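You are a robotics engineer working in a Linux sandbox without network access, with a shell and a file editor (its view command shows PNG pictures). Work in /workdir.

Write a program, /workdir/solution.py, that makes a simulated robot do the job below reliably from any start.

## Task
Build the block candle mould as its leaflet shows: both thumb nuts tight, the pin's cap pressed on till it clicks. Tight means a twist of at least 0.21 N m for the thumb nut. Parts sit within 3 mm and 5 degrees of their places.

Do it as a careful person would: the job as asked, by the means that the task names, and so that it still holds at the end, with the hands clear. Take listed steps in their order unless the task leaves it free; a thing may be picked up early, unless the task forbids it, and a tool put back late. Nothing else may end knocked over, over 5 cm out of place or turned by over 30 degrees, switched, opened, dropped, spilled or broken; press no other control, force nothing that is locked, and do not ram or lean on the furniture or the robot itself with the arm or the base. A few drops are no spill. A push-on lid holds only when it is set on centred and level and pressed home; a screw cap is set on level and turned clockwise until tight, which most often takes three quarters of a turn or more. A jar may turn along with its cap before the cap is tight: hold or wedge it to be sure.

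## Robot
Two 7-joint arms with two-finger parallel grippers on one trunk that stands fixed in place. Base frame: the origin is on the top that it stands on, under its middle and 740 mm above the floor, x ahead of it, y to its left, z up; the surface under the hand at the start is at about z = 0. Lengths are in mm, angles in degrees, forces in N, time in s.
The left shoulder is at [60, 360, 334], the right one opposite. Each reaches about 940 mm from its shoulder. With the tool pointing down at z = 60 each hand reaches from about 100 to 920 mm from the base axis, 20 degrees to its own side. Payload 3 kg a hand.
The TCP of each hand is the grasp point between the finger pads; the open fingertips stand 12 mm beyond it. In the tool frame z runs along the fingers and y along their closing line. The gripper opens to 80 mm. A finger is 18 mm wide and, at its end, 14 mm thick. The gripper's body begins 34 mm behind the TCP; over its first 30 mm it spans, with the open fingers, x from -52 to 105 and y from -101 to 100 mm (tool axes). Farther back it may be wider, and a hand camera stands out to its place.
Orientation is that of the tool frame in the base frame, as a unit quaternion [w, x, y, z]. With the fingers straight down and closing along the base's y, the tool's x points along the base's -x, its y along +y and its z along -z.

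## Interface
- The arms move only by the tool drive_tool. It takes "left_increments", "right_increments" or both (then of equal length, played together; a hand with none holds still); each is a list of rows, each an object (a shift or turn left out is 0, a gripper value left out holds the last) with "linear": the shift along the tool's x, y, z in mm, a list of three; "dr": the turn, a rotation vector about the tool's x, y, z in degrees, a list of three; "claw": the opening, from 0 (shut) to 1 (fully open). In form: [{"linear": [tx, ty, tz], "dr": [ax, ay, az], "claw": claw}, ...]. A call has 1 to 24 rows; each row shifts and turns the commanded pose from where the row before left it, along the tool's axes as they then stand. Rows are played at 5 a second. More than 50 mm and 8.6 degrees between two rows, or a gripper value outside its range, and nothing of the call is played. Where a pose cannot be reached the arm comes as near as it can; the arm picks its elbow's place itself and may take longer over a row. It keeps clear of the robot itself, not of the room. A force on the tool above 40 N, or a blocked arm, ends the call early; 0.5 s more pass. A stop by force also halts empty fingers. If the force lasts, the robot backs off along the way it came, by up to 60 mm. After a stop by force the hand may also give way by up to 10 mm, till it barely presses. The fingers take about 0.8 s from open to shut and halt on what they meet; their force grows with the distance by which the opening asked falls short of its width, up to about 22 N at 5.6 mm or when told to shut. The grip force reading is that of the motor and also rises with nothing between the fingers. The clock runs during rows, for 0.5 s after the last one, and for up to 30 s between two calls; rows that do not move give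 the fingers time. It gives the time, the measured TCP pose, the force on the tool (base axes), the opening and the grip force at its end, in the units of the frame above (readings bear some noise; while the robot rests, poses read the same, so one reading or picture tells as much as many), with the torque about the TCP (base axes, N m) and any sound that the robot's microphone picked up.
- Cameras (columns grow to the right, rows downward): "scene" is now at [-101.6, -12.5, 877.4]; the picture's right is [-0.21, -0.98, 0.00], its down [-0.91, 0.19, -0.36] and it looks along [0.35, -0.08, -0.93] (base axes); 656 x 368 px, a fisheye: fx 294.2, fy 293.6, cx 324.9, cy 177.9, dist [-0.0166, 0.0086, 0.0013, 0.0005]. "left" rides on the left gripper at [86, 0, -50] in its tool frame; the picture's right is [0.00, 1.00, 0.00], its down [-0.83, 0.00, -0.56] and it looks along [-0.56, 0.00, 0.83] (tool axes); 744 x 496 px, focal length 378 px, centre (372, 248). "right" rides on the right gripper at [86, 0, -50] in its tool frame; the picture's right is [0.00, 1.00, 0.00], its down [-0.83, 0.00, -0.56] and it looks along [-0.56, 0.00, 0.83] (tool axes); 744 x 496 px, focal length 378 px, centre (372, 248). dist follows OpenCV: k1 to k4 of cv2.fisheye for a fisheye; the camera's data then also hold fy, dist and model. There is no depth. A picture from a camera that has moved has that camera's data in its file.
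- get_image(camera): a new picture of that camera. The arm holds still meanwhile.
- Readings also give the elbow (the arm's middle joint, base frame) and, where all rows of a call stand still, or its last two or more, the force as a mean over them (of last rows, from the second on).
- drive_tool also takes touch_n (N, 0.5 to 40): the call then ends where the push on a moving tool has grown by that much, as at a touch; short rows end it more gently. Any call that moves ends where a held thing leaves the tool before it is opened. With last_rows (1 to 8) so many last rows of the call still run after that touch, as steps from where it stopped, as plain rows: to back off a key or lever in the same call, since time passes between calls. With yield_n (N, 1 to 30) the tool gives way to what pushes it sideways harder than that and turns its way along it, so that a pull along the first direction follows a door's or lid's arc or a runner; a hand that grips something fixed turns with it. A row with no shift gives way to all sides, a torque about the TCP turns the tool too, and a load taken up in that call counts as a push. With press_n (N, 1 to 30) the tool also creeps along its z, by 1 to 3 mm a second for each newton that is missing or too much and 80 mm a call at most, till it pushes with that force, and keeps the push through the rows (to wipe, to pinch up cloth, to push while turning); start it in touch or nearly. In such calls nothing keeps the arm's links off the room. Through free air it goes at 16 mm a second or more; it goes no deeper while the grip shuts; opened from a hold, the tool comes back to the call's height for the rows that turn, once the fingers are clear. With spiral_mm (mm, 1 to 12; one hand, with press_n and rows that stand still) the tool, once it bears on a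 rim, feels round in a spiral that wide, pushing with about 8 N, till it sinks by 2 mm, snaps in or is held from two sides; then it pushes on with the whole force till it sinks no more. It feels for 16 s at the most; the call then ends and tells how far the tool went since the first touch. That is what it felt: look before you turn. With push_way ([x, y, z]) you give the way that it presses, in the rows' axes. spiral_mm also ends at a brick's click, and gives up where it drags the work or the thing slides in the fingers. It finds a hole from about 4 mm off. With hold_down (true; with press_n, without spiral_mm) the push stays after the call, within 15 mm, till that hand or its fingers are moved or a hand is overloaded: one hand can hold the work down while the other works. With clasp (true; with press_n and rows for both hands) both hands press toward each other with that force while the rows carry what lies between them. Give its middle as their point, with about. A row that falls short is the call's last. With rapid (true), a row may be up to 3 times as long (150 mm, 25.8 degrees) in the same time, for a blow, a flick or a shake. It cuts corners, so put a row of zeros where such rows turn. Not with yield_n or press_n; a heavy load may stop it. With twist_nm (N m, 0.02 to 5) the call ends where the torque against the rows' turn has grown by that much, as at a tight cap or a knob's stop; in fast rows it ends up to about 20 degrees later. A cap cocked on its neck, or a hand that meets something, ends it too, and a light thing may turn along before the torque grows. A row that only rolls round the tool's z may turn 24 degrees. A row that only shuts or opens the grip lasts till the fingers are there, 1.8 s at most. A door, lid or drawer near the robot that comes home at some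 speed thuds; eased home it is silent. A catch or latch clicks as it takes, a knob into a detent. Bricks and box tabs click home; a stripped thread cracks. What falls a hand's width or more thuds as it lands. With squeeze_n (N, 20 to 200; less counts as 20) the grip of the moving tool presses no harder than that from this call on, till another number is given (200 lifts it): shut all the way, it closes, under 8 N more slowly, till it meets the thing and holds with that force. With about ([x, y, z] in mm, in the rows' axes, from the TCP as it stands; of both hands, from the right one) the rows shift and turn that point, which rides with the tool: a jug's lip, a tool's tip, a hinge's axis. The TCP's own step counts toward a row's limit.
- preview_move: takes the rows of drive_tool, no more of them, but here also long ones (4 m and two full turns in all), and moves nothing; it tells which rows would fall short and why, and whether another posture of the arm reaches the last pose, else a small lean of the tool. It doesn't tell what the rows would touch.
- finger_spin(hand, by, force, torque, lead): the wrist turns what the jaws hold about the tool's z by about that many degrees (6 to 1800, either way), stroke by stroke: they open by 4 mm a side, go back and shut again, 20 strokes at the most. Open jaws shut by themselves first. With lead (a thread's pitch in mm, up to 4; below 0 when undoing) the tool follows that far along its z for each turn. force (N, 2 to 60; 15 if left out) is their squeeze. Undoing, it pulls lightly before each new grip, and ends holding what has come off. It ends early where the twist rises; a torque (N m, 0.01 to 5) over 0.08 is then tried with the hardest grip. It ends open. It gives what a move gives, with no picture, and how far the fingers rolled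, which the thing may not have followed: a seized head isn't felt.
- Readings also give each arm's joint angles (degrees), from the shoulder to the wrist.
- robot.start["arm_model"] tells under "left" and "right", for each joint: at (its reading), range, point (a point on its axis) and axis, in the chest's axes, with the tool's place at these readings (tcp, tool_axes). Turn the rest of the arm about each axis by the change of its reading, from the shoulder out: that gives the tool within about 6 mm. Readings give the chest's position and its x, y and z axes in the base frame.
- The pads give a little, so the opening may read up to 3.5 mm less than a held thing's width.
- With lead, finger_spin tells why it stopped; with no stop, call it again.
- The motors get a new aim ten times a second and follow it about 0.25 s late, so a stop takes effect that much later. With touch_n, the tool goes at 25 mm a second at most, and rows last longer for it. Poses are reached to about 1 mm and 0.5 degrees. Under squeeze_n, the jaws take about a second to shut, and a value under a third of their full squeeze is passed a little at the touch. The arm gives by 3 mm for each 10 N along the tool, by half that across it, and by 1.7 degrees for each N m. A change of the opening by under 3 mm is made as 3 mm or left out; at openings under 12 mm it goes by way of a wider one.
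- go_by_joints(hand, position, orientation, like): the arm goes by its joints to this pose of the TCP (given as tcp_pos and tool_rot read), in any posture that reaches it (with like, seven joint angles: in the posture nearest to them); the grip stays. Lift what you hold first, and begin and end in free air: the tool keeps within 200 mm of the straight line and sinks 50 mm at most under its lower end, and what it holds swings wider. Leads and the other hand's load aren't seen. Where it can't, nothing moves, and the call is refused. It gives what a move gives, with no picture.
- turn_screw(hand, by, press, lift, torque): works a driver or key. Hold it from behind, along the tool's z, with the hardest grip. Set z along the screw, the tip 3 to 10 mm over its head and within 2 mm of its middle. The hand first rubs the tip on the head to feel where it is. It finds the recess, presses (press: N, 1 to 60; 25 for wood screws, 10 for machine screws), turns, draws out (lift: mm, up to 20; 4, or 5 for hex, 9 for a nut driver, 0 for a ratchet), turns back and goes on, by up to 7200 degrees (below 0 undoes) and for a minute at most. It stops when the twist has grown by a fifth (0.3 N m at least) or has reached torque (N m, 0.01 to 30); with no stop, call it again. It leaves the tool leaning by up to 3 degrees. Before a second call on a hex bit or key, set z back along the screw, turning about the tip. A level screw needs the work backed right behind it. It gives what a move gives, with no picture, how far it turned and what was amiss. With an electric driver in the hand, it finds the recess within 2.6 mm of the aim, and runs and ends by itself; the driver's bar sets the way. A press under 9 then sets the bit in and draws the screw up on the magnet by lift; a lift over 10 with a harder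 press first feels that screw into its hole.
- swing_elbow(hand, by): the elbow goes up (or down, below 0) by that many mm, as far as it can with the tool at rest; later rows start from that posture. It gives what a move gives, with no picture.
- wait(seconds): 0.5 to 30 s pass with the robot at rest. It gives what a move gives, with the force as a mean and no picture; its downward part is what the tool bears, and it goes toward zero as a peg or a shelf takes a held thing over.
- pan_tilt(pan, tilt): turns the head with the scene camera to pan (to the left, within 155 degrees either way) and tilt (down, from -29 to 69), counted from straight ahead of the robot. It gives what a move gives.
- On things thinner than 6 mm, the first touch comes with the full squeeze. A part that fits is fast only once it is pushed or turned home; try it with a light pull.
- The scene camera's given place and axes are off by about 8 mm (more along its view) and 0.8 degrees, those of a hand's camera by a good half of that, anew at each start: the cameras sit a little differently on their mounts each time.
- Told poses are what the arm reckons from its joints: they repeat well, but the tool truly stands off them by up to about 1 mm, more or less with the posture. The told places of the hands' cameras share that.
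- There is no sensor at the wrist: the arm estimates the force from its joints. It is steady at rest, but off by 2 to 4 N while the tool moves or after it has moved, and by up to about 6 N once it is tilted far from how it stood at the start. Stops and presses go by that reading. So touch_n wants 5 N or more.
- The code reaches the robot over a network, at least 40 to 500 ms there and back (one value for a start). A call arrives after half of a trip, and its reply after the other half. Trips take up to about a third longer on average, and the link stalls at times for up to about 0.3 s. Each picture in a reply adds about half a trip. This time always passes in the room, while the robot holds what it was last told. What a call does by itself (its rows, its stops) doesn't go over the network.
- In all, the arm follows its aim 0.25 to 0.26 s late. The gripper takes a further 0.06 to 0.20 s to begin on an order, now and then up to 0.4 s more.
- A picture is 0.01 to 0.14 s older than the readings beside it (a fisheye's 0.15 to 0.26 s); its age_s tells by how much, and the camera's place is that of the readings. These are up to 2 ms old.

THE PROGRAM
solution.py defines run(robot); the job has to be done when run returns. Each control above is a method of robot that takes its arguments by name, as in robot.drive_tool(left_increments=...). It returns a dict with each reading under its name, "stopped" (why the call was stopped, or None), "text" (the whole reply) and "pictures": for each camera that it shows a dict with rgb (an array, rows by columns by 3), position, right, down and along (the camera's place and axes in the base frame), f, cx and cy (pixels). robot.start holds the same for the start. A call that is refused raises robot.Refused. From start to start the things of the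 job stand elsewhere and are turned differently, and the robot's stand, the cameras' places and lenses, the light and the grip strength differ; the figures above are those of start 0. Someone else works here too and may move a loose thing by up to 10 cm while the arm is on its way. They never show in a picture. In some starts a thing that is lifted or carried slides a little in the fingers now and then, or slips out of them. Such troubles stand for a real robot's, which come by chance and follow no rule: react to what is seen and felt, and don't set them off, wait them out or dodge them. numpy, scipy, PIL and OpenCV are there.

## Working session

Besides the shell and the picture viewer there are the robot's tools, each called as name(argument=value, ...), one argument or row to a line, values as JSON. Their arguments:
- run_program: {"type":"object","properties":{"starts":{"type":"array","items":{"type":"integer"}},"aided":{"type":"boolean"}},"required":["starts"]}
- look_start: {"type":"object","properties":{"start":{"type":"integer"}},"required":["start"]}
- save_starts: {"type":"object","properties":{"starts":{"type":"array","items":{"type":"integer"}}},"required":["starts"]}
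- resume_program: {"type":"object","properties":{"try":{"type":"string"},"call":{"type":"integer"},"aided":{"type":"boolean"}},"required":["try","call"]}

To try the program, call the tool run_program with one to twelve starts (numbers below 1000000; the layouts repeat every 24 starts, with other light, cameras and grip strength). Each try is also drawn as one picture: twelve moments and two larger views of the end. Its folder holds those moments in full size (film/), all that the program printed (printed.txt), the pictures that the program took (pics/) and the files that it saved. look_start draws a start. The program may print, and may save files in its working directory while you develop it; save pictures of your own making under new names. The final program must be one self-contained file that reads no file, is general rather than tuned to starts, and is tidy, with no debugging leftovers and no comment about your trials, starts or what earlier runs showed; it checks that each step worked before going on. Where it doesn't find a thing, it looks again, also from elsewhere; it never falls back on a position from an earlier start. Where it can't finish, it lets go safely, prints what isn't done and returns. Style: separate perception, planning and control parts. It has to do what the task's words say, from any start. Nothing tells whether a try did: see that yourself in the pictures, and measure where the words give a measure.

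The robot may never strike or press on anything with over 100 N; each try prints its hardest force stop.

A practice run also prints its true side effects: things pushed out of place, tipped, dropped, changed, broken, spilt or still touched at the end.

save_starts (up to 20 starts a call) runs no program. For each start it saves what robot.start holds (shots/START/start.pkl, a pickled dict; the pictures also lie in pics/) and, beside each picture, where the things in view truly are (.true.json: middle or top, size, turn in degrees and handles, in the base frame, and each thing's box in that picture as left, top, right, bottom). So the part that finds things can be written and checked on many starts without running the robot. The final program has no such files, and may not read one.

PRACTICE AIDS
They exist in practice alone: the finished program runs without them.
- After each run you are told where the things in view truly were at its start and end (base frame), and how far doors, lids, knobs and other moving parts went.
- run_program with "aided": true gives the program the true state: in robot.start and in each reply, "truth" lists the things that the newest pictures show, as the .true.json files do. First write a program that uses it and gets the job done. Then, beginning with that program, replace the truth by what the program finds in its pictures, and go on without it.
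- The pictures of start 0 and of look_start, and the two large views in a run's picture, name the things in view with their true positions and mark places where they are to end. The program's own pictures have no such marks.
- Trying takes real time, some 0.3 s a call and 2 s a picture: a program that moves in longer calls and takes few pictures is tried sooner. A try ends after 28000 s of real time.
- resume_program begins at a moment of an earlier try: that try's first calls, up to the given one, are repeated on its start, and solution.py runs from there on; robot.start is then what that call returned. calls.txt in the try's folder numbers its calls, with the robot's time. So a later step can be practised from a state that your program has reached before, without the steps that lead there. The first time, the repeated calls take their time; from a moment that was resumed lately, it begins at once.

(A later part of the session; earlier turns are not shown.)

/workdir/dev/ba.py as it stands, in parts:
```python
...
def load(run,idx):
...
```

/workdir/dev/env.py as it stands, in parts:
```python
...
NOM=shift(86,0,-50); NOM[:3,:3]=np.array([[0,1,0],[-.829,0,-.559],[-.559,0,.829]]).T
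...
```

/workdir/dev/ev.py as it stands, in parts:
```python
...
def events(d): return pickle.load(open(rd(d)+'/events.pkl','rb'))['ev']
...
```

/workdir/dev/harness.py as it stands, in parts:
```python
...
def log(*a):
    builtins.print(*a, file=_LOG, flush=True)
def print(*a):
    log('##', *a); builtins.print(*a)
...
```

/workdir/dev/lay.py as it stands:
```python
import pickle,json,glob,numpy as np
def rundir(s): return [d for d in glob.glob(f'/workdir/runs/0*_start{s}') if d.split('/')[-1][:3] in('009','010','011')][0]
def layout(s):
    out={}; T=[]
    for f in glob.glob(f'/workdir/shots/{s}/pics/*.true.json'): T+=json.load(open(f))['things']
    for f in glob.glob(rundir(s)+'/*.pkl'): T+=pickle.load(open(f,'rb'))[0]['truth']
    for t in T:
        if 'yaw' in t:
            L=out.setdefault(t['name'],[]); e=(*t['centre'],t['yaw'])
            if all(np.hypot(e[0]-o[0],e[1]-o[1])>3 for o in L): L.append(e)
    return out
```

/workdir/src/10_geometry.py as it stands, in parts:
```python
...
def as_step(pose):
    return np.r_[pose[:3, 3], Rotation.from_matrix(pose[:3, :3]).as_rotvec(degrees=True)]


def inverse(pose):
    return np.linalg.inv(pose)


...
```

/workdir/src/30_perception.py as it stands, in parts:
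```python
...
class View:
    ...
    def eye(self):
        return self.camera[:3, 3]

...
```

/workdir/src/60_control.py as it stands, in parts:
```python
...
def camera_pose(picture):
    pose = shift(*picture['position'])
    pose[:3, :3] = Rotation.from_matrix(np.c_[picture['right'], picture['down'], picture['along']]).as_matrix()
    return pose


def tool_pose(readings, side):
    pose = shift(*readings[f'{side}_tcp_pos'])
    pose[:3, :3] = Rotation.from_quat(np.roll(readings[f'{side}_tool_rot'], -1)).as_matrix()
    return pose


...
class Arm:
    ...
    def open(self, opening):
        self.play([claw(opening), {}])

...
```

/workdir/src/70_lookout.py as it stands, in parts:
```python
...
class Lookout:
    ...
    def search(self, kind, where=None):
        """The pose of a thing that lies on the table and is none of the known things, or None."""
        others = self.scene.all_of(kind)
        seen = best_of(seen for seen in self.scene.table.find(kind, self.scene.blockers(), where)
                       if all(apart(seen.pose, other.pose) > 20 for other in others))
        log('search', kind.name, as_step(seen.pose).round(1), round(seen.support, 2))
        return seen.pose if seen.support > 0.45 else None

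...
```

```bash
cd /workdir; cat src/80_job.py; cat dev/mk.py dev/m_all.py dev/lg.sh; ls dev; cat dev/harness.py 2>/dev/null
```

```text
# ================================================================================================
# The job
# ================================================================================================

TIGHT = 0.21  # N m
GRIP_PUSH = 4


class Builder:
    """Goes through the leaflet's steps, checks each, and tries again where one did not work."""

    def __init__(self, robot, start):
        self.link, self.scene, self.arms = Link(robot), Scene(), {}
        for side in ARM_COSTS:
            model = ArmModel(start['arm_model'][side], np.array(start['chest position']))
            told_mount = inverse(tool_pose(start, side)) @ camera_pose(start['pictures'][side])
            self.arms[side] = Arm(self.link, side, model, told_mount)
        self.planner = Planner(self.scene, {side: arm.model for side, arm in self.arms.items()})
        self.pilot = Pilot(self.arms, self.planner)
        self.lookout = Lookout(self.scene, self.planner, self.pilot)
        self.seats = []

    @property
    def grip(self):
        return next((arm.grip for arm in self.arms.values() if arm.grip), None)

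    def build(self):
        if not self.seats:
            self.pilot.begin()
            self.lookout.survey()
            self.seats = leaflet_steps(self.scene.all_of(BASE)[0])
            checkpoint(self, 'survey')
        if not self.seats[0].part:
            self.persist(self.clear_the_way)
        for seat in self.seats:
            while not seat.part:
                self.persist(self.advance, seat)
                checkpoint(self, self.seats.index(seat))
            if seat.kind in (NUT, CAP) and not seat.fast:
                self.persist(self.tighten if seat.kind is NUT else self.push_home, seat)
                checkpoint(self, f't{self.seats.index(seat)}')
        self.pilot.park()

    def persist(self, action, *arguments):
        """Tries something till it works. A refused way is planned anew; other trouble calls for a look round."""
        patience = 6.0
        while True:
            try:
                return action(*arguments)
            except Trouble as trouble:
                print(f'Trouble: {trouble}.')
                patience -= 0.3 if isinstance(trouble, Refusal) else 1
                if patience < 0:
                    raise
                if not isinstance(trouble, Refusal):
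                    self.recover()

    def recover(self):
        arm = self.pilot.working
        if arm.grip and abs(arm.opening - arm.grip.opening) > 3:
            print(f'The {arm.grip.thing.kind.name} is no longer in the fingers.')
            arm.grip.thing.put(upright(*arm.tool[:2, 3]))
            self.scene.things.append(arm.grip.thing)
            arm.grip = None
        self.pilot.leave()
        self.lookout.look_round()

    def clear_the_way(self):
        """Moves the small parts that the mould would shut in, or that lie too near the robot for their last move."""
        for kind in (NUT, CAP):
            seats = [seat for seat in self.seats if seat.kind is kind]
            filled = self.seats[:self.seats.index(seats[0])]
            for thing in [self.grip.thing] if self.grip else self.scene.all_of(kind):
                if thing.kind is kind and (self.grip or not self.planner.direct(thing, seats, None, filled)):
                    move = self.planner.relay(thing, seats, self.grip, filled)
                    if move:
                        self.carry_out(move)

    def advance(self, seat):
        """Makes the next move toward having a seat filled."""
        loose = [thing for thing in self.scene.all_of(seat.kind) if all(thing is not seat.part for seat in self.seats)]
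        move = self.planner.move([self.grip.thing] if self.grip else loose, [seat], self.grip)
        if move is None:
            raise Trouble(f'neither arm has a way to take the {seat.kind.name} to its place')
        self.carry_out(move)

    def carry_out(self, move):
        log('MOVE', move.thing.kind.name, move.bring.side, 'at', move.hold.pose[:3, 3], 'lean', round(tilt_of(move.hold.pose @ FINGERS_DOWN)),
            'drop', move.drop, 'cost', round(move.cost, 1), 'to', move.seat.pose[:3, 3], move.seat.on and move.seat.on.kind.name)
        arm = self.ready(move.bring.side)
        if not arm.grip:
            self.fetch(arm, move)
            if arm.grip.hold is not move.hold:
                return self.carry_out(self.planner.move([move.thing], [move.seat], arm.grip) or move)
        self.pilot.enter(move.bring)
        if move.seat.on:
            self.fit_in(arm, move)
        else:
            self.set_down(arm, move)
        self.let_go(arm, move)

    def ready(self, side):
        """An arm, with its camera calibrated on the nearer of the large things."""
        arm = self.arms[side]
        if not arm.calibrated:
            large = self.scene.all_of(BASE) + self.scene.all_of(RACK)
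            self.lookout.calibrate(arm, min(large, key=lambda thing: apart(thing.pose, shift(*arm.model.shoulder))))
        return arm

    def come_down(self, arm, route, thing):
        """Takes the open hand down a route to a thing, and follows the thing in pictures on the way."""
        planned, views = inverse(thing.pose), []
        for pose in (route.above, route.lifted, route.work):
            views = [*views[-1:], arm.look()]
            self.lookout.confirm(views, thing)
            aim = shift(*(thing.pose @ planned @ pose)[:3, 3] - pose[:3, 3]) @ pose
            if thing.kind.period:
                aim = turned_like(aim, yaw_of(thing.pose @ planned))
            if pose is route.work:
                arm.glide(aim, pace=4, touch_n=9)
            else:
                arm.glide(aim)
        return views

    def fetch(self, arm, move):
        thing = move.thing
        arm.open(opening_for(move.hold, True))
        self.pilot.enter(move.fetch)
        self.come_down(arm, move.fetch, thing)
        arm.shut()
        log('  gripped', arm.opening)
        if abs(arm.opening - move.hold.width + 1.3) > 2.8:
            width = arm.opening
            arm.open(opening_for(move.hold, True))
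            raise Trouble(f'the fingers closed to {width:.0f} mm on the {thing.kind.name}')
        arm.grip = Grip(arm.side, thing, move.hold, inverse(arm.tool) @ thing.pose, arm.opening)
        self.scene.things.remove(thing)
        self.pilot.leave()
        arm.look()

    def hover(self, arm, move):
        """Brings a part over its seat by sight. Gives the tool's pose with the part in the seat."""
        seat, route, views = move.seat, move.bring, []

        def home():
            pose = arm.grip.pose
            if not seat.kind.period:
                pose = pose @ turn(z=yaw_of(inverse(route.work @ pose) @ seat.pose @ move.twin))
            return seat.mouth @ move.twin @ inverse(pose)

        for height in (None, seat.depth + 15, seat.depth + 6, 0):
            views = [*views[-1:], arm.look()]
            self.lookout.confirm(views, seat.on, *(guide.part for guide in seat.guides))
            if height != 0:
                arm.glide(route.above if height is None else shift(z=height) @ home(), pace=12 if height is None else 6)
        return home()

    def fit_in(self, arm, move):
        """Leads a part into its seat, feeling for the way in if it is held up, and down to its place."""
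        seat, home, clicks = move.seat, self.hover(arm, move), self.link.clicks
        corners, level = seat.kind.shape.corners, home[2, 3]
        foot = carry(arm.grip.pose, corners[corners[:, 2] < 4.5] * bool(seat.kind.period))
        arm.glide(shift(z=seat.depth + 1.5) @ home, pace=2)
        arm.approach(shift(z=seat.depth + 1.5) @ home, foot)
        short = arm.sink(level + max(seat.depth - 3.5, -0.5))
        log('  probe short', round(short, 1))
        if short > 1.5:
            arm.feel(3.5 if seat.kind is CAP else 2.5, 8)
            log('  SPIRAL', as_step(inverse(home) @ arm.tool))
        if seat.kind is BAR:  # it has taken the pin's tip, and now goes over the studs
            over_studs = seat.pose @ inverse(seat.mouth) @ home
            arm.drive(between(arm.tool, shift(z=arm.tool[2, 3] - level) @ over_studs, 1))
            if arm.sink(level + seat.depth - 9.5) > 1.5:
                arm.feel(2.5, 8)
                log('  SPIRAL 2', as_step(inverse(home) @ arm.tool))
        arm.sink(level + (move.drop or -3), 3, touch_n=7)
        left = arm.tool[2, 3] - level - move.drop
        log('  down', round(left, 1))
        if left > (3.5 if seat.kind is CAP else 2):
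            raise Trouble(f'the {seat.kind.name} stopped {left:.0f} mm above its place')
        if seat.kind is CAP:
            if self.link.clicks == clicks:
                arm.press(level - 2.5, GRIP_PUSH)
            seat.fast = self.link.clicks > clicks

    def set_down(self, arm, move):
        route = move.bring
        arm.glide(route.above)
        arm.glide(route.lifted)
        arm.sink(route.work[2, 3] - 1, 3, touch_n=7)

    def let_go(self, arm, move):
        """Leaves a part in its seat, and checks from two heights how it sits there."""
        thing, seat = move.thing, move.seat
        arm.open(opening_for(move.hold, False))
        arm.grip = None
        thing.put(seat.mouth @ move.twin, seat.on)
        self.scene.things.append(thing)
        self.pilot.leave('above')
        views = [arm.look()]
        self.pilot.leave()
        self.lookout.confirm([arm.look(), *views], thing)
        off = inverse(seat.pose @ move.twin) @ thing.pose
        log('  sits', as_step(off))
        if seat.on and (np.linalg.norm(off[:3, 3]) > 2.8 or tilt_of(off) > 4):
            raise Trouble(f'the {thing.kind.name} sits {np.linalg.norm(off[:3, 3]):.0f} mm and {tilt_of(off):.0f} degrees off')
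        if seat.on:
            thing.put(shift(z=-off[2, 3]) @ thing.pose, seat.on)
        seat.part = thing

    def reach(self, seat, place, choices, turning=False):
        """Takes a hand to a part that is built in. Gives the arm, its opening and its latest pictures."""
        hold, route = self.planner.access(seat.part, place, choices, turning)
        log('ACCESS', route.side, round(tilt_of(hold.pose @ FINGERS_DOWN)), round(route.cost, 1))
        arm, opening = self.ready(route.side), opening_for(hold, False) if hold.width else 0
        arm.open(opening)
        self.pilot.enter(route, stroke_poses(place, route.work)[4::4] if turning else ())
        return arm, opening, self.come_down(arm, route, seat.on)

    def tighten(self, seat):
        """Screws down a nut that sits on its stud, and checks its twist and its height."""
        arm, opening, views = self.reach(seat, shift(z=-THREAD) @ seat.pose, NUT.holds, turning=True)
        gap = self.lookout.gauge(views, seat.part, shift(z=-THREAD) @ seat.pose, THREAD)
        felt = Wrench(arm, seat.pose, opening).tighten(gap, TIGHT + 0.04)
        self.pilot.leave('above')
        gap = self.lookout.gauge([arm.look()], seat.part, shift(z=-THREAD) @ seat.pose, THREAD)
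        self.pilot.leave()
        if gap > 1 or not felt:
            raise Trouble(f'a nut stands {gap:.1f} mm over the bar and {"took" if felt else "did not take"} its twist')
        seat.fast = True

    def push_home(self, seat):
        """Presses with the shut fingers on a cap that sits on the pin, till it clicks."""
        clicks = self.link.clicks
        arm, _, _ = self.reach(seat, seat.part.pose, CAP_PUSHES)
        level = arm.tool[2, 3] - 4
        arm.sink(level - 1)
        arm.press(level - 4, 36)
        self.pilot.leave()
        seat.fast = self.link.clicks > clicks
        if not seat.fast:
            raise Trouble('the cap did not click')


def run(robot):
    Builder(robot, robot.start).build()
"""mk.py main_file [run_dir checkpoint_tag] : builds a dev solution.py"""
import sys,glob,pickle,base64,zlib
src=''.join(open(f).read() for f in sorted(glob.glob('/workdir/src/*.py')))
res,call='',0
if len(sys.argv)>2:
    raw=open(f'{sys.argv[2]}/cp_{sys.argv[3]}.pkl','rb').read(); res=base64.b64encode(zlib.compress(raw)).decode(); call=pickle.loads(raw)['call']; print('resume',sys.argv[2].split('/')[-1],'call',call)
open('/workdir/solution.py','w').write(src+f'\n\nRESUME={res!r}\nRESUME_CALL={call}\n'+open('/workdir/dev/harness.py').read()+open(sys.argv[1]).read())
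def dev_main(b, st):
    b.build()
#!/bin/bash
# lg.sh run from_pattern count : compact log
f=$(ls -d /workdir/runs/$1* | head -1)/log.txt
n=$(grep -n -m1 -E "$2" $f | cut -d: -f1)
sed -n "$n,\$p" $f | grep -v -E "${4:-image|previ|go_by}" | head -$3 | sed -E 's/ +/ /g; s/ z \[[^]]*\]//; s/ M \[[^]]*\]//; s/ [0-9]+s drive//; s/; the commanded pose is now the measured one//; s/\[ ?(-?[0-9]+ ){6}-?[0-9]+\]//' | cut -c1-150
ba.py
base0.py
dims.py
env.py
ev.py
harness.py
lay.py
layouts.pkl
lg.sh
m_all.py
m_cap.py
m_near.py
m_null.py
m_nut.py
m_nut2.py
m_servo.py
m_steps.py
m_survey.py
m_tw.py
meas.py
meas2.py
meas3.py
mk.py
mont.py
p_lay.py
p_over.py
p_self.py
t_find.py
t_fit.py
t_kin.py
t_plan.py
t_reach.py
t_tab.py
tr.py
world.py


# ---- dev harness ----
import pickle, base64, time, traceback, builtins, zlib
np.set_printoptions(linewidth=200, suppress=True, precision=2)
_LOG = open('log.txt', 'w'); _EV = []; _N = [RESUME_CALL]
KINDS = {k.name: k for k in (BASE, RACK, REST, LEAFLET, PAD, PIN, POST, FLUTED_WALL, SMOOTH_WALL, FRAME, BAR, NUT, CAP)}
def log(*a):
    builtins.print(*a, file=_LOG, flush=True)
def print(*a):
    log('##', *a); builtins.print(*a)
_call = Link.call
def _logged(self, name, **kw):
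    try:
        r = _call(self, name, **kw)
    except Trouble as t:
        log('REFUSED', name, kw, t); raise
    _N[0] += 1
    side = kw.get('hand') or kw.get('camera') or ('left' if 'left_increments' in kw else 'right')
    if 'clock' in r:
        rows = kw.get(side + '_increments', [])
        opts = {k: v for k, v in kw.items() if 'increments' not in k and k not in ('position', 'orientation', 'like', 'hand')}
        T = tool_pose(r, side); tilt = as_step(T @ FINGERS_DOWN)
        log(_N[0], f"{r['clock']:.0f}s", name[:5], side[0], len(rows), opts or '', 'p', np.array(r[side + '_tcp_pos']), 'z', T[:2, 2].round(3), 'F', np.array(r[side + '_wrist_force']), 'M', np.array(r[side + '_ft_torque']),
            'w', r[side + '_gripper_width'], np.round(r[side + '_joint angles']).astype(int) if len(rows) > 6 or name[0] == 'g' else '', r['stopped'] or '', ' | '.join(l for l in r['text'].split('\n') if not l.startswith(('left_', 'right_', 'clock', 'chest', 'head', 'truth', 'left joints', 'right joints')))[:400])
    elif name == 'get_image':
        log(_N[0], 'image', side)
    else:
        log(_N[0], name, r['text'][:200])
    _TRUTH.extend((_N[0], t) for t in r.get('truth', []))
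    return r
_TRUTH = []
Link.call = _logged
_init = View.__init__
def _numbered(v, *a):
    _init(v, *a); v.number = _N[0]
    cv2.imwrite(f'v{v.number}.png', v.rgb[:, :, ::-1].astype(np.uint8))
View.__init__ = _numbered
_track = track
def track(views, shape, pose, slack, blockers, pivot=None):
    seen = _track(views, shape, pose, slack, blockers, pivot)
    name = next((k.name for k in KINDS.values() if k.shape is shape), '?')
    log('   track', len(_EV), name, [v.number for v in views], 'd', as_step(inverse(pose) @ seen.pose).round(2), 'z', round(seen.pose[2, 3], 1), 'sup', round(seen.support, 2), seen.points)
    _EV.append(dict(name=name, views=[(v.number, (v.focal, *(v.centre + 0.5)), v.tool, v.mount, v.opening) for v in views], prior=pose, slack=slack, pivot=pivot, pose=seen.pose, support=seen.support, blockers=list(blockers), fronts=[v.in_front for v in views]))
    return seen
def checkpoint(b, tag):
    things = b.scene.things
    if b.grip or b.pilot.route: return
    st = dict(things=[(t.kind.name, t.place, None if t.on is None else things.index(t.on)) for t in things],
              arms={s: (a.mount, a.calibrated) for s, a in b.arms.items()}, working=b.pilot.working.side, start=b._start, call=_N[0],
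              room=b.scene.table._room.astype(np.uint8), strangers=b.scene.strangers.astype(np.int16),
              seats=[(things.index(s.part) if s.part else None, s.fast) for s in b.seats])
    pickle.dump(st, open(f'cp_{tag}.pkl', 'wb')); log('=== checkpoint', tag, 'call', _N[0])
def run(robot):
    st = pickle.loads(zlib.decompress(base64.b64decode(RESUME))) if RESUME else None
    start = st['start'] if st else {k: v for k, v in robot.start.items()}
    b = Builder(robot, start)
    b._start = {k: v for k, v in start.items() if k not in ('pictures', 'truth')}
    b._start['pictures'] = {c: {k: v for k, v in p.items() if k != 'rgb'} for c, p in start['pictures'].items()}
    t0 = time.process_time()
    try:
        if st:
            if 'clock' not in robot.start: b.link.call('wait', seconds=0.5)
            b.scene.things = [Thing(KINDS[n], p) for n, p, _ in st['things']]
            for t, (_, _, on) in zip(b.scene.things, st['things']): t.on = None if on is None else b.scene.things[on]
            for s, (m, c) in st['arms'].items(): b.arms[s].mount, b.arms[s].calibrated = m, c
            b.pilot.working = b.arms[st['working']]
            b.scene.table = Table.__new__(Table); b.scene.table._room = st['room'].astype(float)
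            b.scene.strangers = st.get('strangers', b.scene.strangers).astype(float)
            base = b.scene.all_of(BASE)[0]; b.seats = leaflet_steps(base)
            for seat, (k, tight) in zip(b.seats, st.get('seats', [])): seat.part, seat.fast = None if k is None else b.scene.things[k], tight
            if 'seats' not in st:
                for seat in b.seats: seat.part = next((t for t in b.scene.all_of(seat.kind) if t.on is base and apart(t.pose, seat.pose) < 8), None)
            for seat in b.seats:
                if seat.part and seat.kind is PIN: seat.part.put(seat.pose, base)
        dev_main(b, st)
        print('FINISHED')
    except Exception:
        log(traceback.format_exc()); print(traceback.format_exc()[-400:])
    finally:
        pickle.dump(dict(ev=_EV, truth=_TRUTH), open('events.pkl', 'wb')); log('cpu', time.process_time() - t0)
```

```bash
cd /workdir; ls runs; ls runs/032_start2 | head -30; ls runs/032_start2/pics | head; head -c 900 runs/032_start2/calls.txt; cat $(ls runs/032_start2/pics/*.json | head -1)
```

```text
002_start1
004_start0
005_start0
006_start8
007_start2
008_start0
009_start0
009_start1
009_start2
009_start3
010_start10
010_start11
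010_start12
010_start13
010_start4
010_start5
010_start6
010_start7
010_start8
010_start9
011_start14
011_start15
011_start16
011_start17
011_start18
011_start19
011_start20
011_start21
011_start22
011_start23
012_start2
012_start8
013_start2
014_start2
015_start2
016_start2
017_start2
018_start2
019_start2
020_start2
021_start2
022_start2
023_start2
024_start2
025_start2
026_start2
027_start2
028_start2
029_start2
030_start2
031_start2
032_start2
calls.txt
cp_13.pkl
cp_14.pkl
cp_t12.pkl
cp_t13.pkl
cp_t14.pkl
events.pkl
film
film.png
log.txt
pics
printed.txt
solution.py
v477.png
v479.png
v481.png
v591.png
v599.png
v601.png
v603.png
v609.png
v613.png
v615.png
v617.png
v619.png
v627.png
v629.png
v634.png
v636.png
v638.png
1012_left.json
1012_left.png
1014_left.json
1014_left.png
1021_right.json
1021_right.png
1023_right.json
1023_right.png
1025_right.json
1025_right.png
1 1.4 s drive_tool
2 2.9 s drive_tool
3 4.9 s go_by_joints
4 6.9 s go_by_joints
5 7.8 s drive_tool
6 8.0 s get_image
7 10.2 s go_by_joints
8 11.0 s drive_tool
9 11.2 s get_image
10 19.6 s go_by_joints
11 20.5 s drive_tool
12 20.7 s get_image
13 23.1 s go_by_joints
14 24.0 s drive_tool
15 24.1 s get_image
16 27.0 s go_by_joints
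17 27.9 s drive_tool
18 28.0 s get_image
19 30.2 s go_by_joints
20 31.1 s drive_tool
21 31.2 s get_image
22 34.0 s go_by_joints
23 34.8 s drive_tool
24 35.0 s get_image
25 39.7 s go_by_joints
26 40.6 s drive_tool
27 40.7 s get_image
28 42.7 s go_by_joints
29 43.6 s drive_tool
30 43.8 s get_image
31 45.5 s go_by_joints
32 46.4 s drive_tool
33 46.6 s get_image
34 49.1 s go_by_joints
35 51.3 s go_by_joints
36 52.1 s drive_tool
37 52.3 s get_image
38 54.6 s drive_tool
39 57.0 s go_by_joints
40 59.3 s go_by_joints
41 61.4 s go_by_joints
42 62.2 s drive_tool
43 62.4 s ge{"position": [381.8, -26.4, 265.2], "right": [0.9996, 0.0273, 0.0072], "down": [0.0185, -0.8283, 0.56], "along": [0.0214, -0.5596, -0.8285], "f": 377.6, "cx": 372.0, "cy": 248.0, "age_s": 0.125}# Notes (dev)
```

```bash
cd /workdir; ls runs/032_start2/pics | grep json | sort -n | tr '\n' ' ' | head -c 1500; echo; grep -n image runs/032_start2/log.txt | head -30 | tr '\n' ' '; echo; sed -n 1,14p runs/032_start2/log.txt | cut -c1-220; cat dev/env.py; python3 - <<'E'
import pickle,numpy as np
s=pickle.load(open('shots/2/start.pkl','rb')) if __import__('os').path.exists('shots/2/start.pkl') else None
print({k:(v if k not in('pictures','arm_model','text','truth') else '...') for k,v in s.items()})
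print({k:v for k,v in s['pictures']['right'].items() if k!='rgb'})
E
```

```text
529_right.json 534_right.json 536_right.json 538_right.json 653_right.json 662_right.json 664_right.json 666_right.json 672_right.json 676_right.json 678_right.json 680_right.json 682_right.json 690_right.json 692_right.json 698_right.json 700_right.json 702_right.json 799_right.json 803_right.json 806_right.json 811_right.json 813_right.json 815_right.json 833_right.json 840_left.json 843_left.json 846_left.json 849_left.json 852_left.json 855_left.json 858_left.json 861_left.json 865_left.json 880_left.json 882_left.json 884_left.json 890_left.json 894_left.json 896_left.json 898_left.json 900_left.json 911_right.json 914_right.json 919_left.json 921_left.json 924_left.json 926_left.json 933_right.json 936_right.json 941_left.json 943_left.json 945_left.json 947_left.json 957_right.json 960_right.json 965_left.json 967_left.json 969_left.json 971_left.json 985_right.json 988_right.json 993_left.json 995_left.json 997_left.json 999_left.json 1012_left.json 1014_left.json 1021_right.json 1023_right.json 1025_right.json 
6:477 image right 10:479 image right 14:481 image right 180:591 image right 192:599 image right 196:601 image right 199:603 image right 208:609 image right 214:613 image right 219:615 image right 226:617 image right 230:619 image right 242:627 image right 244:629 image right 254:634 image right 258:636 image right 261:638 image right 401:731 image right 408:735 image right 411:738 image right 420:743 image right 424:745 image right 427:747 image right 455:765 image right 465:771 image left 469:774 image left 473:777 image left 477:780 image left 481:783 image left 485:786 image left 
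ACCESS right 0 0.3
473 811s drive r 2  p [ 386.  -189.9  329.4] z [-0.19 -0.09] F [0.9 1.3 0.9] M [-0.06  0.01 -0.12] w 35.5   
474 814s go_by r 0  p [ 385.5 -190.5  329.6] z [-0. -0.] F [0.2 1.7 1.8] M [-0.35 -0.1   0.04] w 35.5 [ 26 -32   2 150   1  62 -87]  
475 815s drive r 1  p [ 385.5 -190.6  329.7] z [-0. -0.] F [0.2 1.7 1.9] M [-0.35 -0.1   0.04] w 35.5   
476 preview_move every row is in reach
477 image right
   track 0 base [477] d [-0.22 -0.12 -0.03  0.01 -0.    0.07] z 1.0 sup 0.84 232
   track 1 base [477] d [-0.23 -0.1  -0.06  0.03 -0.    0.1 ] z 1.0 sup 0.83 232
478 819s drive r 11  p [ 386.1 -190.4  210.7] z [-0.    0.01] F [-0.6  1.3  1.1] M [-0.14 -0.17  0.07] w 35.5 [ 26 -20   1 160   1  40 -87]  
479 image right
   track 2 base [477, 479] d [-0.14 -0.18 -0.05  0.01 -0.    0.11] z 1.0 sup 0.84 448
   track 3 base [477, 479] d [-0.14 -0.16 -0.07  0.03 -0.01  0.13] z 1.0 sup 0.84 447
480 822s drive r 5  p [ 386.5 -190.5  171.2] z [-0. -0.] F [0.2 0.7 0.1] M [-0.05 -0.09  0.06] w 35.5   
481 image right
import glob,pickle,time,json,sys
for f in sorted(glob.glob('/workdir/src/*.py')): exec(compile(open(f).read(),f,'exec'))
exec(open('/workdir/dev/lay.py').read())
np.set_printoptions(linewidth=200,suppress=True,precision=2)
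def cam_of(p):
    T=np.eye(4); T[:3,:3]=Rotation.from_matrix(np.c_[p['right'],p['down'],p['along']]).as_matrix(); T[:3,3]=p['position']; return T
NOM=shift(86,0,-50); NOM[:3,:3]=np.array([[0,1,0],[-.829,0,-.559],[-.559,0,.829]]).T
def mkview(r,corr=np.zeros(6),opening=80):
    p=list(r['pictures'].values())[0]; return View(p,cam_of(p)@inverse(NOM),NOM@nudge(corr),opening)
def draw(view,items,scale=1,crop=None,blockers=(),gain=1.2):
    """items: (shape,pose); crop=(world point, half size px)"""
    if crop is None: M=np.array([[scale,0,(scale-1)/2],[0,scale,(scale-1)/2]],float); size=(int(744*scale),int(496*scale))
    else:
        c=view.pixels(np.array(crop[0],float)); h=crop[1]; M=np.array([[scale,0,-(c[0]-h)*scale],[0,scale,-(c[1]-h)*scale]]); size=(int(2*h*scale),)*2
    im=cv2.warpAffine(np.clip(view.rgb[:,:,::-1]*gain,0,255).astype(np.uint8),M,size,flags=cv2.INTER_CUBIC)
    for (sh,pose),col in zip(items,itertools.cycle([(0,0,255),(0,255,0),(255,0,0),(0,255,255),(255,0,255)])):
        P,_=view.outline(sh,pose,blockers)
        for p in view.pixels(carry(pose,P))@M[:,:2].T+M[:,2]: cv2.circle(im,(int(p[0]*16),int(p[1]*16)),12,col,-1,cv2.LINE_AA,4)
    return np.ascontiguousarray(im[::-1,::-1])
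def grid(ims,cols,out='/workdir/tmp/m.png'):
    h=max(i.shape[0] for i in ims); w=max(i.shape[1] for i in ims)
    ims=[cv2.copyMakeBorder(i,0,h-i.shape[0],0,w-i.shape[1],0) for i in ims]; ims+=[ims[0]*0]*(-len(ims)%cols)
    cv2.imwrite(out,np.vstack([np.hstack(ims[i:i+cols]) for i in range(0,len(ims),cols)]))
def log(*a): pass
{'stopped': None, 'text': '...', 'clock': 0.0, 'left_tcp_pos': [578.9, 163.9, 337.5], 'left_tool_rot': [0.0, -0.001, 1.0, 0.001], 'left_wrist_force': [0.0, 0.0, 0.0], 'left_ft_torque': [0.0, 0.0, 0.0], 'left_gripper_width': 80.0, 'left_finger_force': 0.0, 'left_joint angles': [15.1, 1.0, 5.7, 116.5, -0.2, 62.5, 20.9], 'left_elbow': [142.1, 328.8, 649.0], 'right_tcp_pos': [457.3, -323.5, 350.1], 'right_tool_rot': [0.0, -0.001, 1.0, 0.0], 'right_wrist_force': [0.0, 0.0, 0.0], 'right_ft_torque': [0.0, 0.0, 0.0], 'right_gripper_width': 80.0, 'right_finger_force': 0.0, 'right_joint angles': [0.7, -27.0, 4.2, 143.2, 2.1, 63.8, 3.4], 'right_elbow': [-10.1, -354.9, 652.9], 'chest position': [0.1, -0.0, 333.8], 'chest axes': [[1.0, 0.0, 0.0], [0.0, 1.0, 0.0], [0.0, 0.0, 1.0]], 'head pan, tilt': [-10.4, 51.8], 'pictures': '...', 'arm_model': '...'}
{'position': array([ 371.1, -324. ,  401.3]), 'right': array([-3.2e-03,  1.0e+00, -7.0e-04]), 'down': array([0.8265, 0.003 , 0.563 ]), 'along': array([ 0.563 ,  0.0012, -0.8265]), 'f': 377.6, 'cx': 372.0, 'cy': 248.0, 'age_s': 0.125}
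```

```bash
cd /workdir; cat > dev/t_frames.py <<'E'
import sys,re,glob,pickle,numpy as np
np.set_printoptions(linewidth=200,suppress=True,precision=2)
run=glob.glob(f'/workdir/runs/{sys.argv[1]}*')[0]
ev=pickle.load(open(run+'/events.pkl','rb'))['ev']
tools={v[0]:v[2] for e in ev for v in e['views']}
last=None;J=None
lines=open(run+'/log.txt').read().split('\n')
def pos(l): return np.array(re.search(r' p \[([^\]]*)\]',l).group(1).split(),float)
for i,l in enumerate(lines):
    if re.match(r'\d+ \d+s ',l):
        last=l
        m=re.search(r'w [\d.]+ \[([^\]]*)\]',l)
        if m: J=m.group(1)
    m=re.match(r'(\d+) image (\w)',l)
    if m and int(m.group(1)) in tools:
        T=tools[int(m.group(1))]; d=T[:3,3]-pos(last)
        z=np.array(re.search(r' z \[([^\]]*)\]',last).group(1).split(),float)
        print(m.group(1),m.group(2),pos(last).round(),'world',d,'tool',d@T[:3,:3],re.sub(' +',' ',J))
E
python3 dev/t_frames.py 032
```

```text
477 r [ 386. -191.  330.] world [-0.68 -0.49 -0.03] tool [0.17 0.82 0.03]  26 -32 2 150 1 62 -87
479 r [ 386. -190.  211.] world [-0.5  -0.58  0.1 ] tool [ 0.33  0.69 -0.1 ]  26 -20 1 160 1 40 -87
481 r [ 386. -190.  171.] world [-0.5  -0.73 -0.22] tool [0.47 0.75 0.22]  26 -20 1 160 1 40 -87
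591 r [ 385. -190.  211.] world [-0.57 -0.43 -0.32] tool [0.16 0.7  0.32]  24 -13 3 162 1 32 -87
599 r [ 155. -145.  330.] world [ 0.05 -1.12 -0.02] tool [-0.9   0.48  0.47]  -36 84 124 148 -35 118 -122
601 r [ 155. -147.   83.] world [-0.   -0.66 -0.17] tool [-0.47  0.26  0.43]  -40 81 82 160 -73 96 -129
603 r [ 156. -146.   42.] world [ 0.11 -0.93 -0.39] tool [-0.72  0.46  0.55]  -40 81 82 160 -73 96 -129
609 r [ 155. -146.  330.] world [-0.29 -1.16 -0.64] tool [-0.76  0.18  1.1 ]  39 -43 24 152 10 95 -196
613 r [383. -35. 330.] world [-0.42 -0.77 -0.05] tool [-0.67  0.54  0.2 ]  43 -8 0 126 4 73 -162
615 r [383. -35. 212.] world [-0.36 -0.76 -0.42] tool [-0.53  0.55  0.54]  43 1 1 135 5 56 -163
617 r [383. -35. 169.] world [ 0.01 -1.21  0.05] tool [-0.47  1.11  0.06]  43 5 2 137 5 49 -163
619 r [383. -35. 161.] world [-0.21 -0.76 -0.17] tool [-0.45  0.61  0.26]  43 5 2 137 5 49 -163
627 r [384. -34. 211.] world [-0.36 -0.7  -0.13] tool [-0.58  0.49  0.25]  43 5 2 137 5 49 -163
629 r [382. -35. 330.] world [-0.32 -0.96 -0.25] tool [-0.61  0.75  0.38]  41 -8 2 127 5 73 -162
634 r [383. -35. 330.] world [-0.41 -0.18 -0.17] tool [0.45 0.   0.17]  46 -15 -1 135 0 60 22
636 r [383. -34. 211.] world [-0.4   0.15 -0.07] tool [0.31 0.29 0.07]  46 -4 0 144 0 40 22
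638 r [382. -34. 171.] world [-0.45 -0.22 -0.01] tool [ 0.5  -0.02  0.01]  46 -4 0 144 0 40 22
731 r [383. -35. 210.] world [-0.35 -0.05 -0.05] tool [0.34 0.09 0.05]  24 5 20 146 -5 30 26
735 r [ 390. -430.  510.] world [-0.72 -0.24  0.23] tool [ 0.73 -0.25  0.21]  -3 -16 -5 108 -6 122 -9
738 r [390. -60. 509.] world [-0.37  0.11  0.35] tool [ 0.5   0.11 -0.08]  5 -2 27 94 20 116 36
743 r [384. -35. 330.] world [-0.32 -0.2   0.16] tool [ 0.37 -0.05 -0.15]  48 -15 -2 135 0 60 22
745 r [383. -35. 211.] world [-0.36  0.04 -0.19] tool [0.31 0.19 0.19]  47 -4 -2 144 0 41 22
747 r [383. -34. 171.] world [-0.29  0.03 -0.17] tool [0.26 0.14 0.17]  47 -4 -2 144 0 41 22
765 r [384. -34. 211.] world [-0.04 -0.27 -0.13] tool [ 0.15 -0.22  0.13]  38 1 7 145 0 34 22
771 l [388.  63. 330.] world [-0.65 -0.79 -0.29] tool [-0.2  -1.02  0.21]  22 4 21 112 -1 98 1
774 l [285. 156. 318.] world [-0.31 -0.4   0.32] tool [ 0.01 -0.51 -0.32]  34 -39 8 155 5 72 -4
777 l [289.  55. 323.] world [0.14 0.24 0.21] tool [-0.19  0.15 -0.25]  51 -27 -3 147 12 63 71
780 l [395. 111. 331.] world [ 0.51  0.01 -0.17] tool [-0.47 -0.23 -0.11]  22 -10 2 130 27 83 43
783 l [355. 112. 333.] world [-0.19  0.96 -0.16] tool [-0.93  0.06 -0.35]  22 -39 11 160 43 46 103
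786 l [341.  52. 330.] world [-1.58 -0.67 -0.04] tool [-1.02 -1.22 -0.65]  54 -10 5 131 -26 82 -44
789 l [386. 162. 324.] world [-1.53 -0.3   0.28] tool [-0.78 -1.31 -0.45]  32 -27 4 147 -11 63 -71
792 l [338.  85. 333.] world [-1.66  0.36  0.11] tool [-1.22 -0.85 -0.83]  55 -32 0 154 -36 54 -87
796 l [469. -10. 295.] world [-0.2  -0.94 -0.22] tool [-0.46 -0.83 -0.27]  40 44 3 61 -1 130 1
810 l [ 205. -126.  330.] world [-1.    1.19  0.4 ] tool [-1.55 -0.13 -0.4 ]  72 -7 2 127 0 60 -152
812 l [ 205. -125.   80.] world [-1.16  1.33  0.09] tool [-1.76 -0.12 -0.08]  72 20 1 136 -1 24 -151
814 l [ 230. -212.   39.] world [-1.03  1.35  0.18] tool [-1.69 -0.22 -0.18]  71 36 2 115 -2 29 -150
820 l [ 204. -125.  330.] world [-1.01  0.85  0.23] tool [-1.31  0.11 -0.23]  68 -7 5 127 1 60 -152
824 l [ 385. -113.  330.] world [-1.1  -0.56  0.09] tool [-0.07 -1.23 -0.08]  54 3 2 116 1 58 -11
826 l [ 384. -113.  215.] world [-0.91 -0.77  0.3 ] tool [-0.35 -1.15 -0.28]  53 11 3 123 0 42 -11
828 l [ 385. -112.  175.] world [-0.87 -0.96  0.29] tool [-0.52 -1.19 -0.27]  56 16 -1 123 2 40 -12
830 l [ 385. -112.  166.] world [-0.98 -0.56  0.16] tool [-0.11 -1.12 -0.16]  56 16 -1 123 2 40 -12
841 r [ 390. -430.  510.] world [-0.73 -0.28  0.16] tool [ 0.69 -0.28  0.27]  -5 -16 -3 108 -6 122 -9
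844 r [390. -60. 509.] world [-0.84 -0.15  0.11] tool [ 0.76 -0.16  0.37]  12 -2 20 94 20 116 36
849 l [ 386. -113.  330.] world [-1.67 -0.34  0.21] tool [-0.91 -1.44 -0.21]  50 5 6 113 0 62 -55
851 l [ 386. -113.  215.] world [-1.63 -0.56  0.15] tool [-1.12 -1.3  -0.15]  55 12 1 121 0 46 -56
853 l [ 386. -111.  174.] world [-1.8  -0.47  0.3 ] tool [-1.09 -1.51 -0.3 ]  54 16 1 122 0 41 -56
855 l [ 386. -112.  166.] world [-1.34 -0.38  0.38] tool [-0.85 -1.11 -0.36]  54 16 1 122 0 41 -56
862 r [ 390. -430.  509.] world [-0.82 -0.02 -0.02] tool [ 0.67 -0.02  0.48]  -5 -16 -3 108 -6 122 -9
865 r [390. -60. 509.] world [-0.85 -0.03  0.21] tool [ 0.83 -0.03  0.3 ]  3 -2 29 94 20 117 36
870 l [ 385. -112.  330.] world [-1.5  -0.32  0.06] tool [-0.84 -1.28 -0.06]  50 4 5 113 0 62 -56
872 l [ 386. -112.  215.] world [-1.32 -0.39  0.4 ] tool [-0.84 -1.09 -0.41]  55 13 1 120 0 47 -56
874 l [ 386. -112.  175.] world [-1.61 -0.4   0.26] tool [-0.96 -1.35 -0.25]  54 16 1 122 0 41 -56
876 l [ 386. -110.  165.] world [-1.54 -0.49  0.19] tool [-1.02 -1.26 -0.16]  54 16 1 122 0 41 -56
886 r [ 390. -430.  509.] world [-0.69 -0.1  -0.07] tool [ 0.54 -0.1   0.44]  -5 -16 -3 108 -6 122 -9
889 r [390. -60. 509.] world [-0.99 -0.28 -0.01] tool [ 0.82 -0.29  0.56]  12 -2 20 94 20 116 36
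894 l [ 386. -113.  330.] world [-1.57 -0.32 -0.16] tool [-0.86 -1.35  0.16]  55 5 0 113 0 62 -55
896 l [ 386. -113.  214.] world [-1.62 -0.38  0.17] tool [-0.93 -1.38 -0.16]  60 13 -4 121 2 46 -57
898 l [ 385. -112.  175.] world [-1.34 -0.27  0.3 ] tool [-0.73 -1.16 -0.29]  59 16 -4 122 3 41 -58
900 l [ 386. -111.  165.] world [-1.76 -0.46  0.49] tool [-1.06 -1.48 -0.48]  59 16 -4 122 3 41 -58
913 r [ 390. -430.  509.] world [-0.57 -0.08  0.09] tool [ 0.52 -0.08  0.24]  -5 -16 -3 108 -6 121 -9
916 r [390. -60. 509.] world [-0.81  0.08 -0.07] tool [0.63 0.08 0.51]  12 -2 21 94 20 116 36
921 l [ 386. -113.  330.] world [-1.25 -0.3   0.15] tool [-0.27 -1.26 -0.15]  52 5 3 113 0 62 -33
923 l [ 386. -112.  215.] world [-1.28 -0.52  0.27] tool [-0.48 -1.3  -0.27]  58 13 -2 121 1 47 -34
925 l [ 385. -112.  174.] world [-1.52 -0.67  0.18] tool [-0.61 -1.53 -0.25]  59 18 -3 118 -3 48 -30
927 l [ 385. -113.  165.] world [-1.33 -0.63  0.12] tool [-0.59 -1.35 -0.17]  59 18 -3 118 -3 48 -30
940 l [ 385. -112.  215.] world [-1.32 -0.69  0.09] tool [-0.66 -1.33 -0.1 ]  59 18 -3 118 -3 48 -30
942 l [ 386. -112.  330.] world [-1.1  -0.48  0.28] tool [-0.44 -1.12 -0.28]  55 5 1 113 0 62 -32
949 r [ 385. -111.  330.] world [-0.35 -0.06 -0.33] tool [0.34 0.09 0.33]  34 -23 4 143 0 61 14
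951 r [ 384. -111.  236.] world [-0.24  0.05 -0.25] tool [0.2  0.15 0.25]  34 -16 5 151 -1 45 15
953 r [ 384. -111.  197.] world [-0.19 -0.45 -0.32] tool [ 0.35 -0.32  0.33]  34 -16 5 151 -1 45 15
```

```bash
cd /workdir; cat > dev/t_frames.py <<'E'
import sys,re,glob,pickle,numpy as np
np.set_printoptions(linewidth=200,suppress=True,precision=2)
rows={'l':[],'r':[]}
for name in sys.argv[1:]:
  run=glob.glob(f'/workdir/runs/{name}*')[0]
  ev=pickle.load(open(run+'/events.pkl','rb'))['ev']
  tools={v[0]:v[2] for e in ev for v in e['views']}
  last=None;J=None
  lines=open(run+'/log.txt').read().split('\n')
  def pos(l): return np.array(re.search(r' p \[([^\]]*)\]',l).group(1).split(),float)
  for i,l in enumerate(lines):
    if re.match(r'\d+ \d+s ',l): last=l
    m=re.match(r'(\d+) image (\w)',l)
    if m and int(m.group(1)) in tools:
        T=tools[int(m.group(1))]; d=T[:3,3]-pos(last)
        z=np.array(re.search(r' z \[([^\]]*)\]',last).group(1).split(),float)
        rows[m.group(2)].append((T,d,T[:2,2]-z,m.group(1)))
for s,R in rows.items():
    if not R: continue
    A=np.concatenate([np.c_[T[:3,:3],np.eye(3)] for T,*_ in R]); b=np.concatenate([r[1] for r in R])
    x=np.linalg.lstsq(np.r_[A,0.1*np.eye(6)],np.r_[b,np.zeros(6)],rcond=None)[0]; res=(b-A@x).reshape(-1,3)
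    print(s,len(R),'c',x[:3],'w',x[3:],'raw',b.reshape(-1,3).std(0),'res',res.std(0),np.abs(res).max(0))
    print([ (r[3],e.round(1).tolist()) for r,e in zip(R,res) if np.abs(e).max()>0.4])
E
python3 dev/t_frames.py 032 031 030; python3 dev/t_frames.py 022; python3 dev/t_frames.py 019; python3 - <<'E'
import pickle,glob,sys
sys.path.insert(0,'/workdir/dev'); exec(open('/workdir/dev/env.py').read())
for k in sorted(glob.glob('/workdir/shots/*/start.pkl'))[:12]:
    s=pickle.load(open(k,'rb'))
    print(k.split('/')[-2], *[(as_step(inverse(tool_pose(s,a))@camera_pose(s['pictures'][a])@inverse(NOM))) for a in('left','right')], s['chest position'])
E
```

```text
l 58 c [-0.78 -0.54 -0.36] w [-0.74  0.19 -0.08] raw [0.59 0.67 0.23] res [0.16 0.14 0.14] [0.38 0.36 0.44]
[('894', [-0.0, 0.0, -0.4])]
r 111 c [0.03 0.34 0.89] w [-0.22 -0.42  0.73] raw [0.28 0.35 0.2 ] res [0.15 0.17 0.17] [0.42 0.43 0.57]
[('609', [-0.2, -0.3, -0.6]), ('617', [0.2, -0.4, 0.2]), ('895', [-0.4, -0.0, -0.1]), ('1037', [0.3, 0.4, -0.1]), ('472', [-0.0, -0.1, -0.4])]
r 18 c [ 0.34  0.5  -0.07] w [-0.07  0.02 -0.19] raw [0.18 0.15 0.17] res [0.17 0.15 0.17] [0.31 0.27 0.46]
[('418', [-0.3, 0.1, -0.5])]
r 92 c [0.04 0.35 0.6 ] w [-0.2  -0.37  0.46] raw [0.32 0.27 0.2 ] res [0.14 0.14 0.2 ] [0.43 0.42 0.69]
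[('119', [-0.0, 0.0, -0.5]), ('132', [0.4, 0.0, -0.0]), ('147', [0.2, -0.1, -0.4]), ('173', [-0.4, -0.1, 0.2]), ('178', [0.0, 0.2, 0.7]), ('297', [-0.1, -0.1, -0.5]), ('307', [-0.1, 0.4, 0.1]), ('350', [-0.1, -0.4, 0.1])]
0 [ 0.21 -1.13 -0.7  -0.01 -0.2   0.02] [-0.46 -0.24 -1.55 -0.   -0.17  0.03] [-0.0, 0.0, 333.9]
1 [-0.69  0.18 -0.47 -0.12 -0.31  0.06] [ 0.19  0.5  -1.81 -0.09 -0.34  0.03] [0.1, 0.1, 334.2]
10 [ 1.56 -0.38 -0.02 -0.09 -0.15 -0.16] [-0.33  0.06 -1.51 -0.04 -0.14 -0.09] [-0.1, -0.1, 333.9]
11 [ 0.77  0.82 -0.57 -0.02 -0.25 -0.02] [ 0.72 -0.31 -1.68 -0.04 -0.19 -0.04] [-0.1, 0.1, 333.8]
12 [ 0.22  1.38 -0.95 -0.1  -0.31 -0.02] [ 0.36 -0.04 -1.68 -0.12 -0.26 -0.1 ] [0.0, -0.1, 334.0]
13 [-0.25 -0.84 -0.52  0.03 -0.15  0.  ] [-0.59 -0.24 -1.51  0.03 -0.21  0.01] [0.1, 0.1, 333.9]
14 [ 0.51  0.62 -0.6  -0.04 -0.2   0.07] [ 0.7  -0.34 -1.91 -0.03 -0.21  0.05] [-0.2, -0.1, 333.9]
15 [ 0.64  0.25 -0.9   0.01 -0.29 -0.04] [ 0.09 -0.23 -1.44  0.01 -0.34  0.02] [0.1, -0.0, 333.9]
16 [ 1.1   0.7  -0.52  0.03 -0.22 -0.08] [ 0.58 -0.44 -1.45  0.02 -0.24 -0.12] [-0.1, -0.2, 333.9]
17 [-0.9   0.45 -0.79  0.05 -0.33  0.01] [ 0.3   0.65 -1.7  -0.01 -0.34  0.02] [0.1, -0.0, 334.0]
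18 [-0.99 -0.08 -0.7  -0.05 -0.2   0.08] [-0.07  0.64 -1.57 -0.08 -0.18  0.08] [-0.1, 0.2, 333.8]
19 [-0.07 -0.83 -0.76 -0.04 -0.18 -0.02] [-0.44  0.1  -1.28 -0.01 -0.15  0.03] [0.1, -0.1, 333.9]
```

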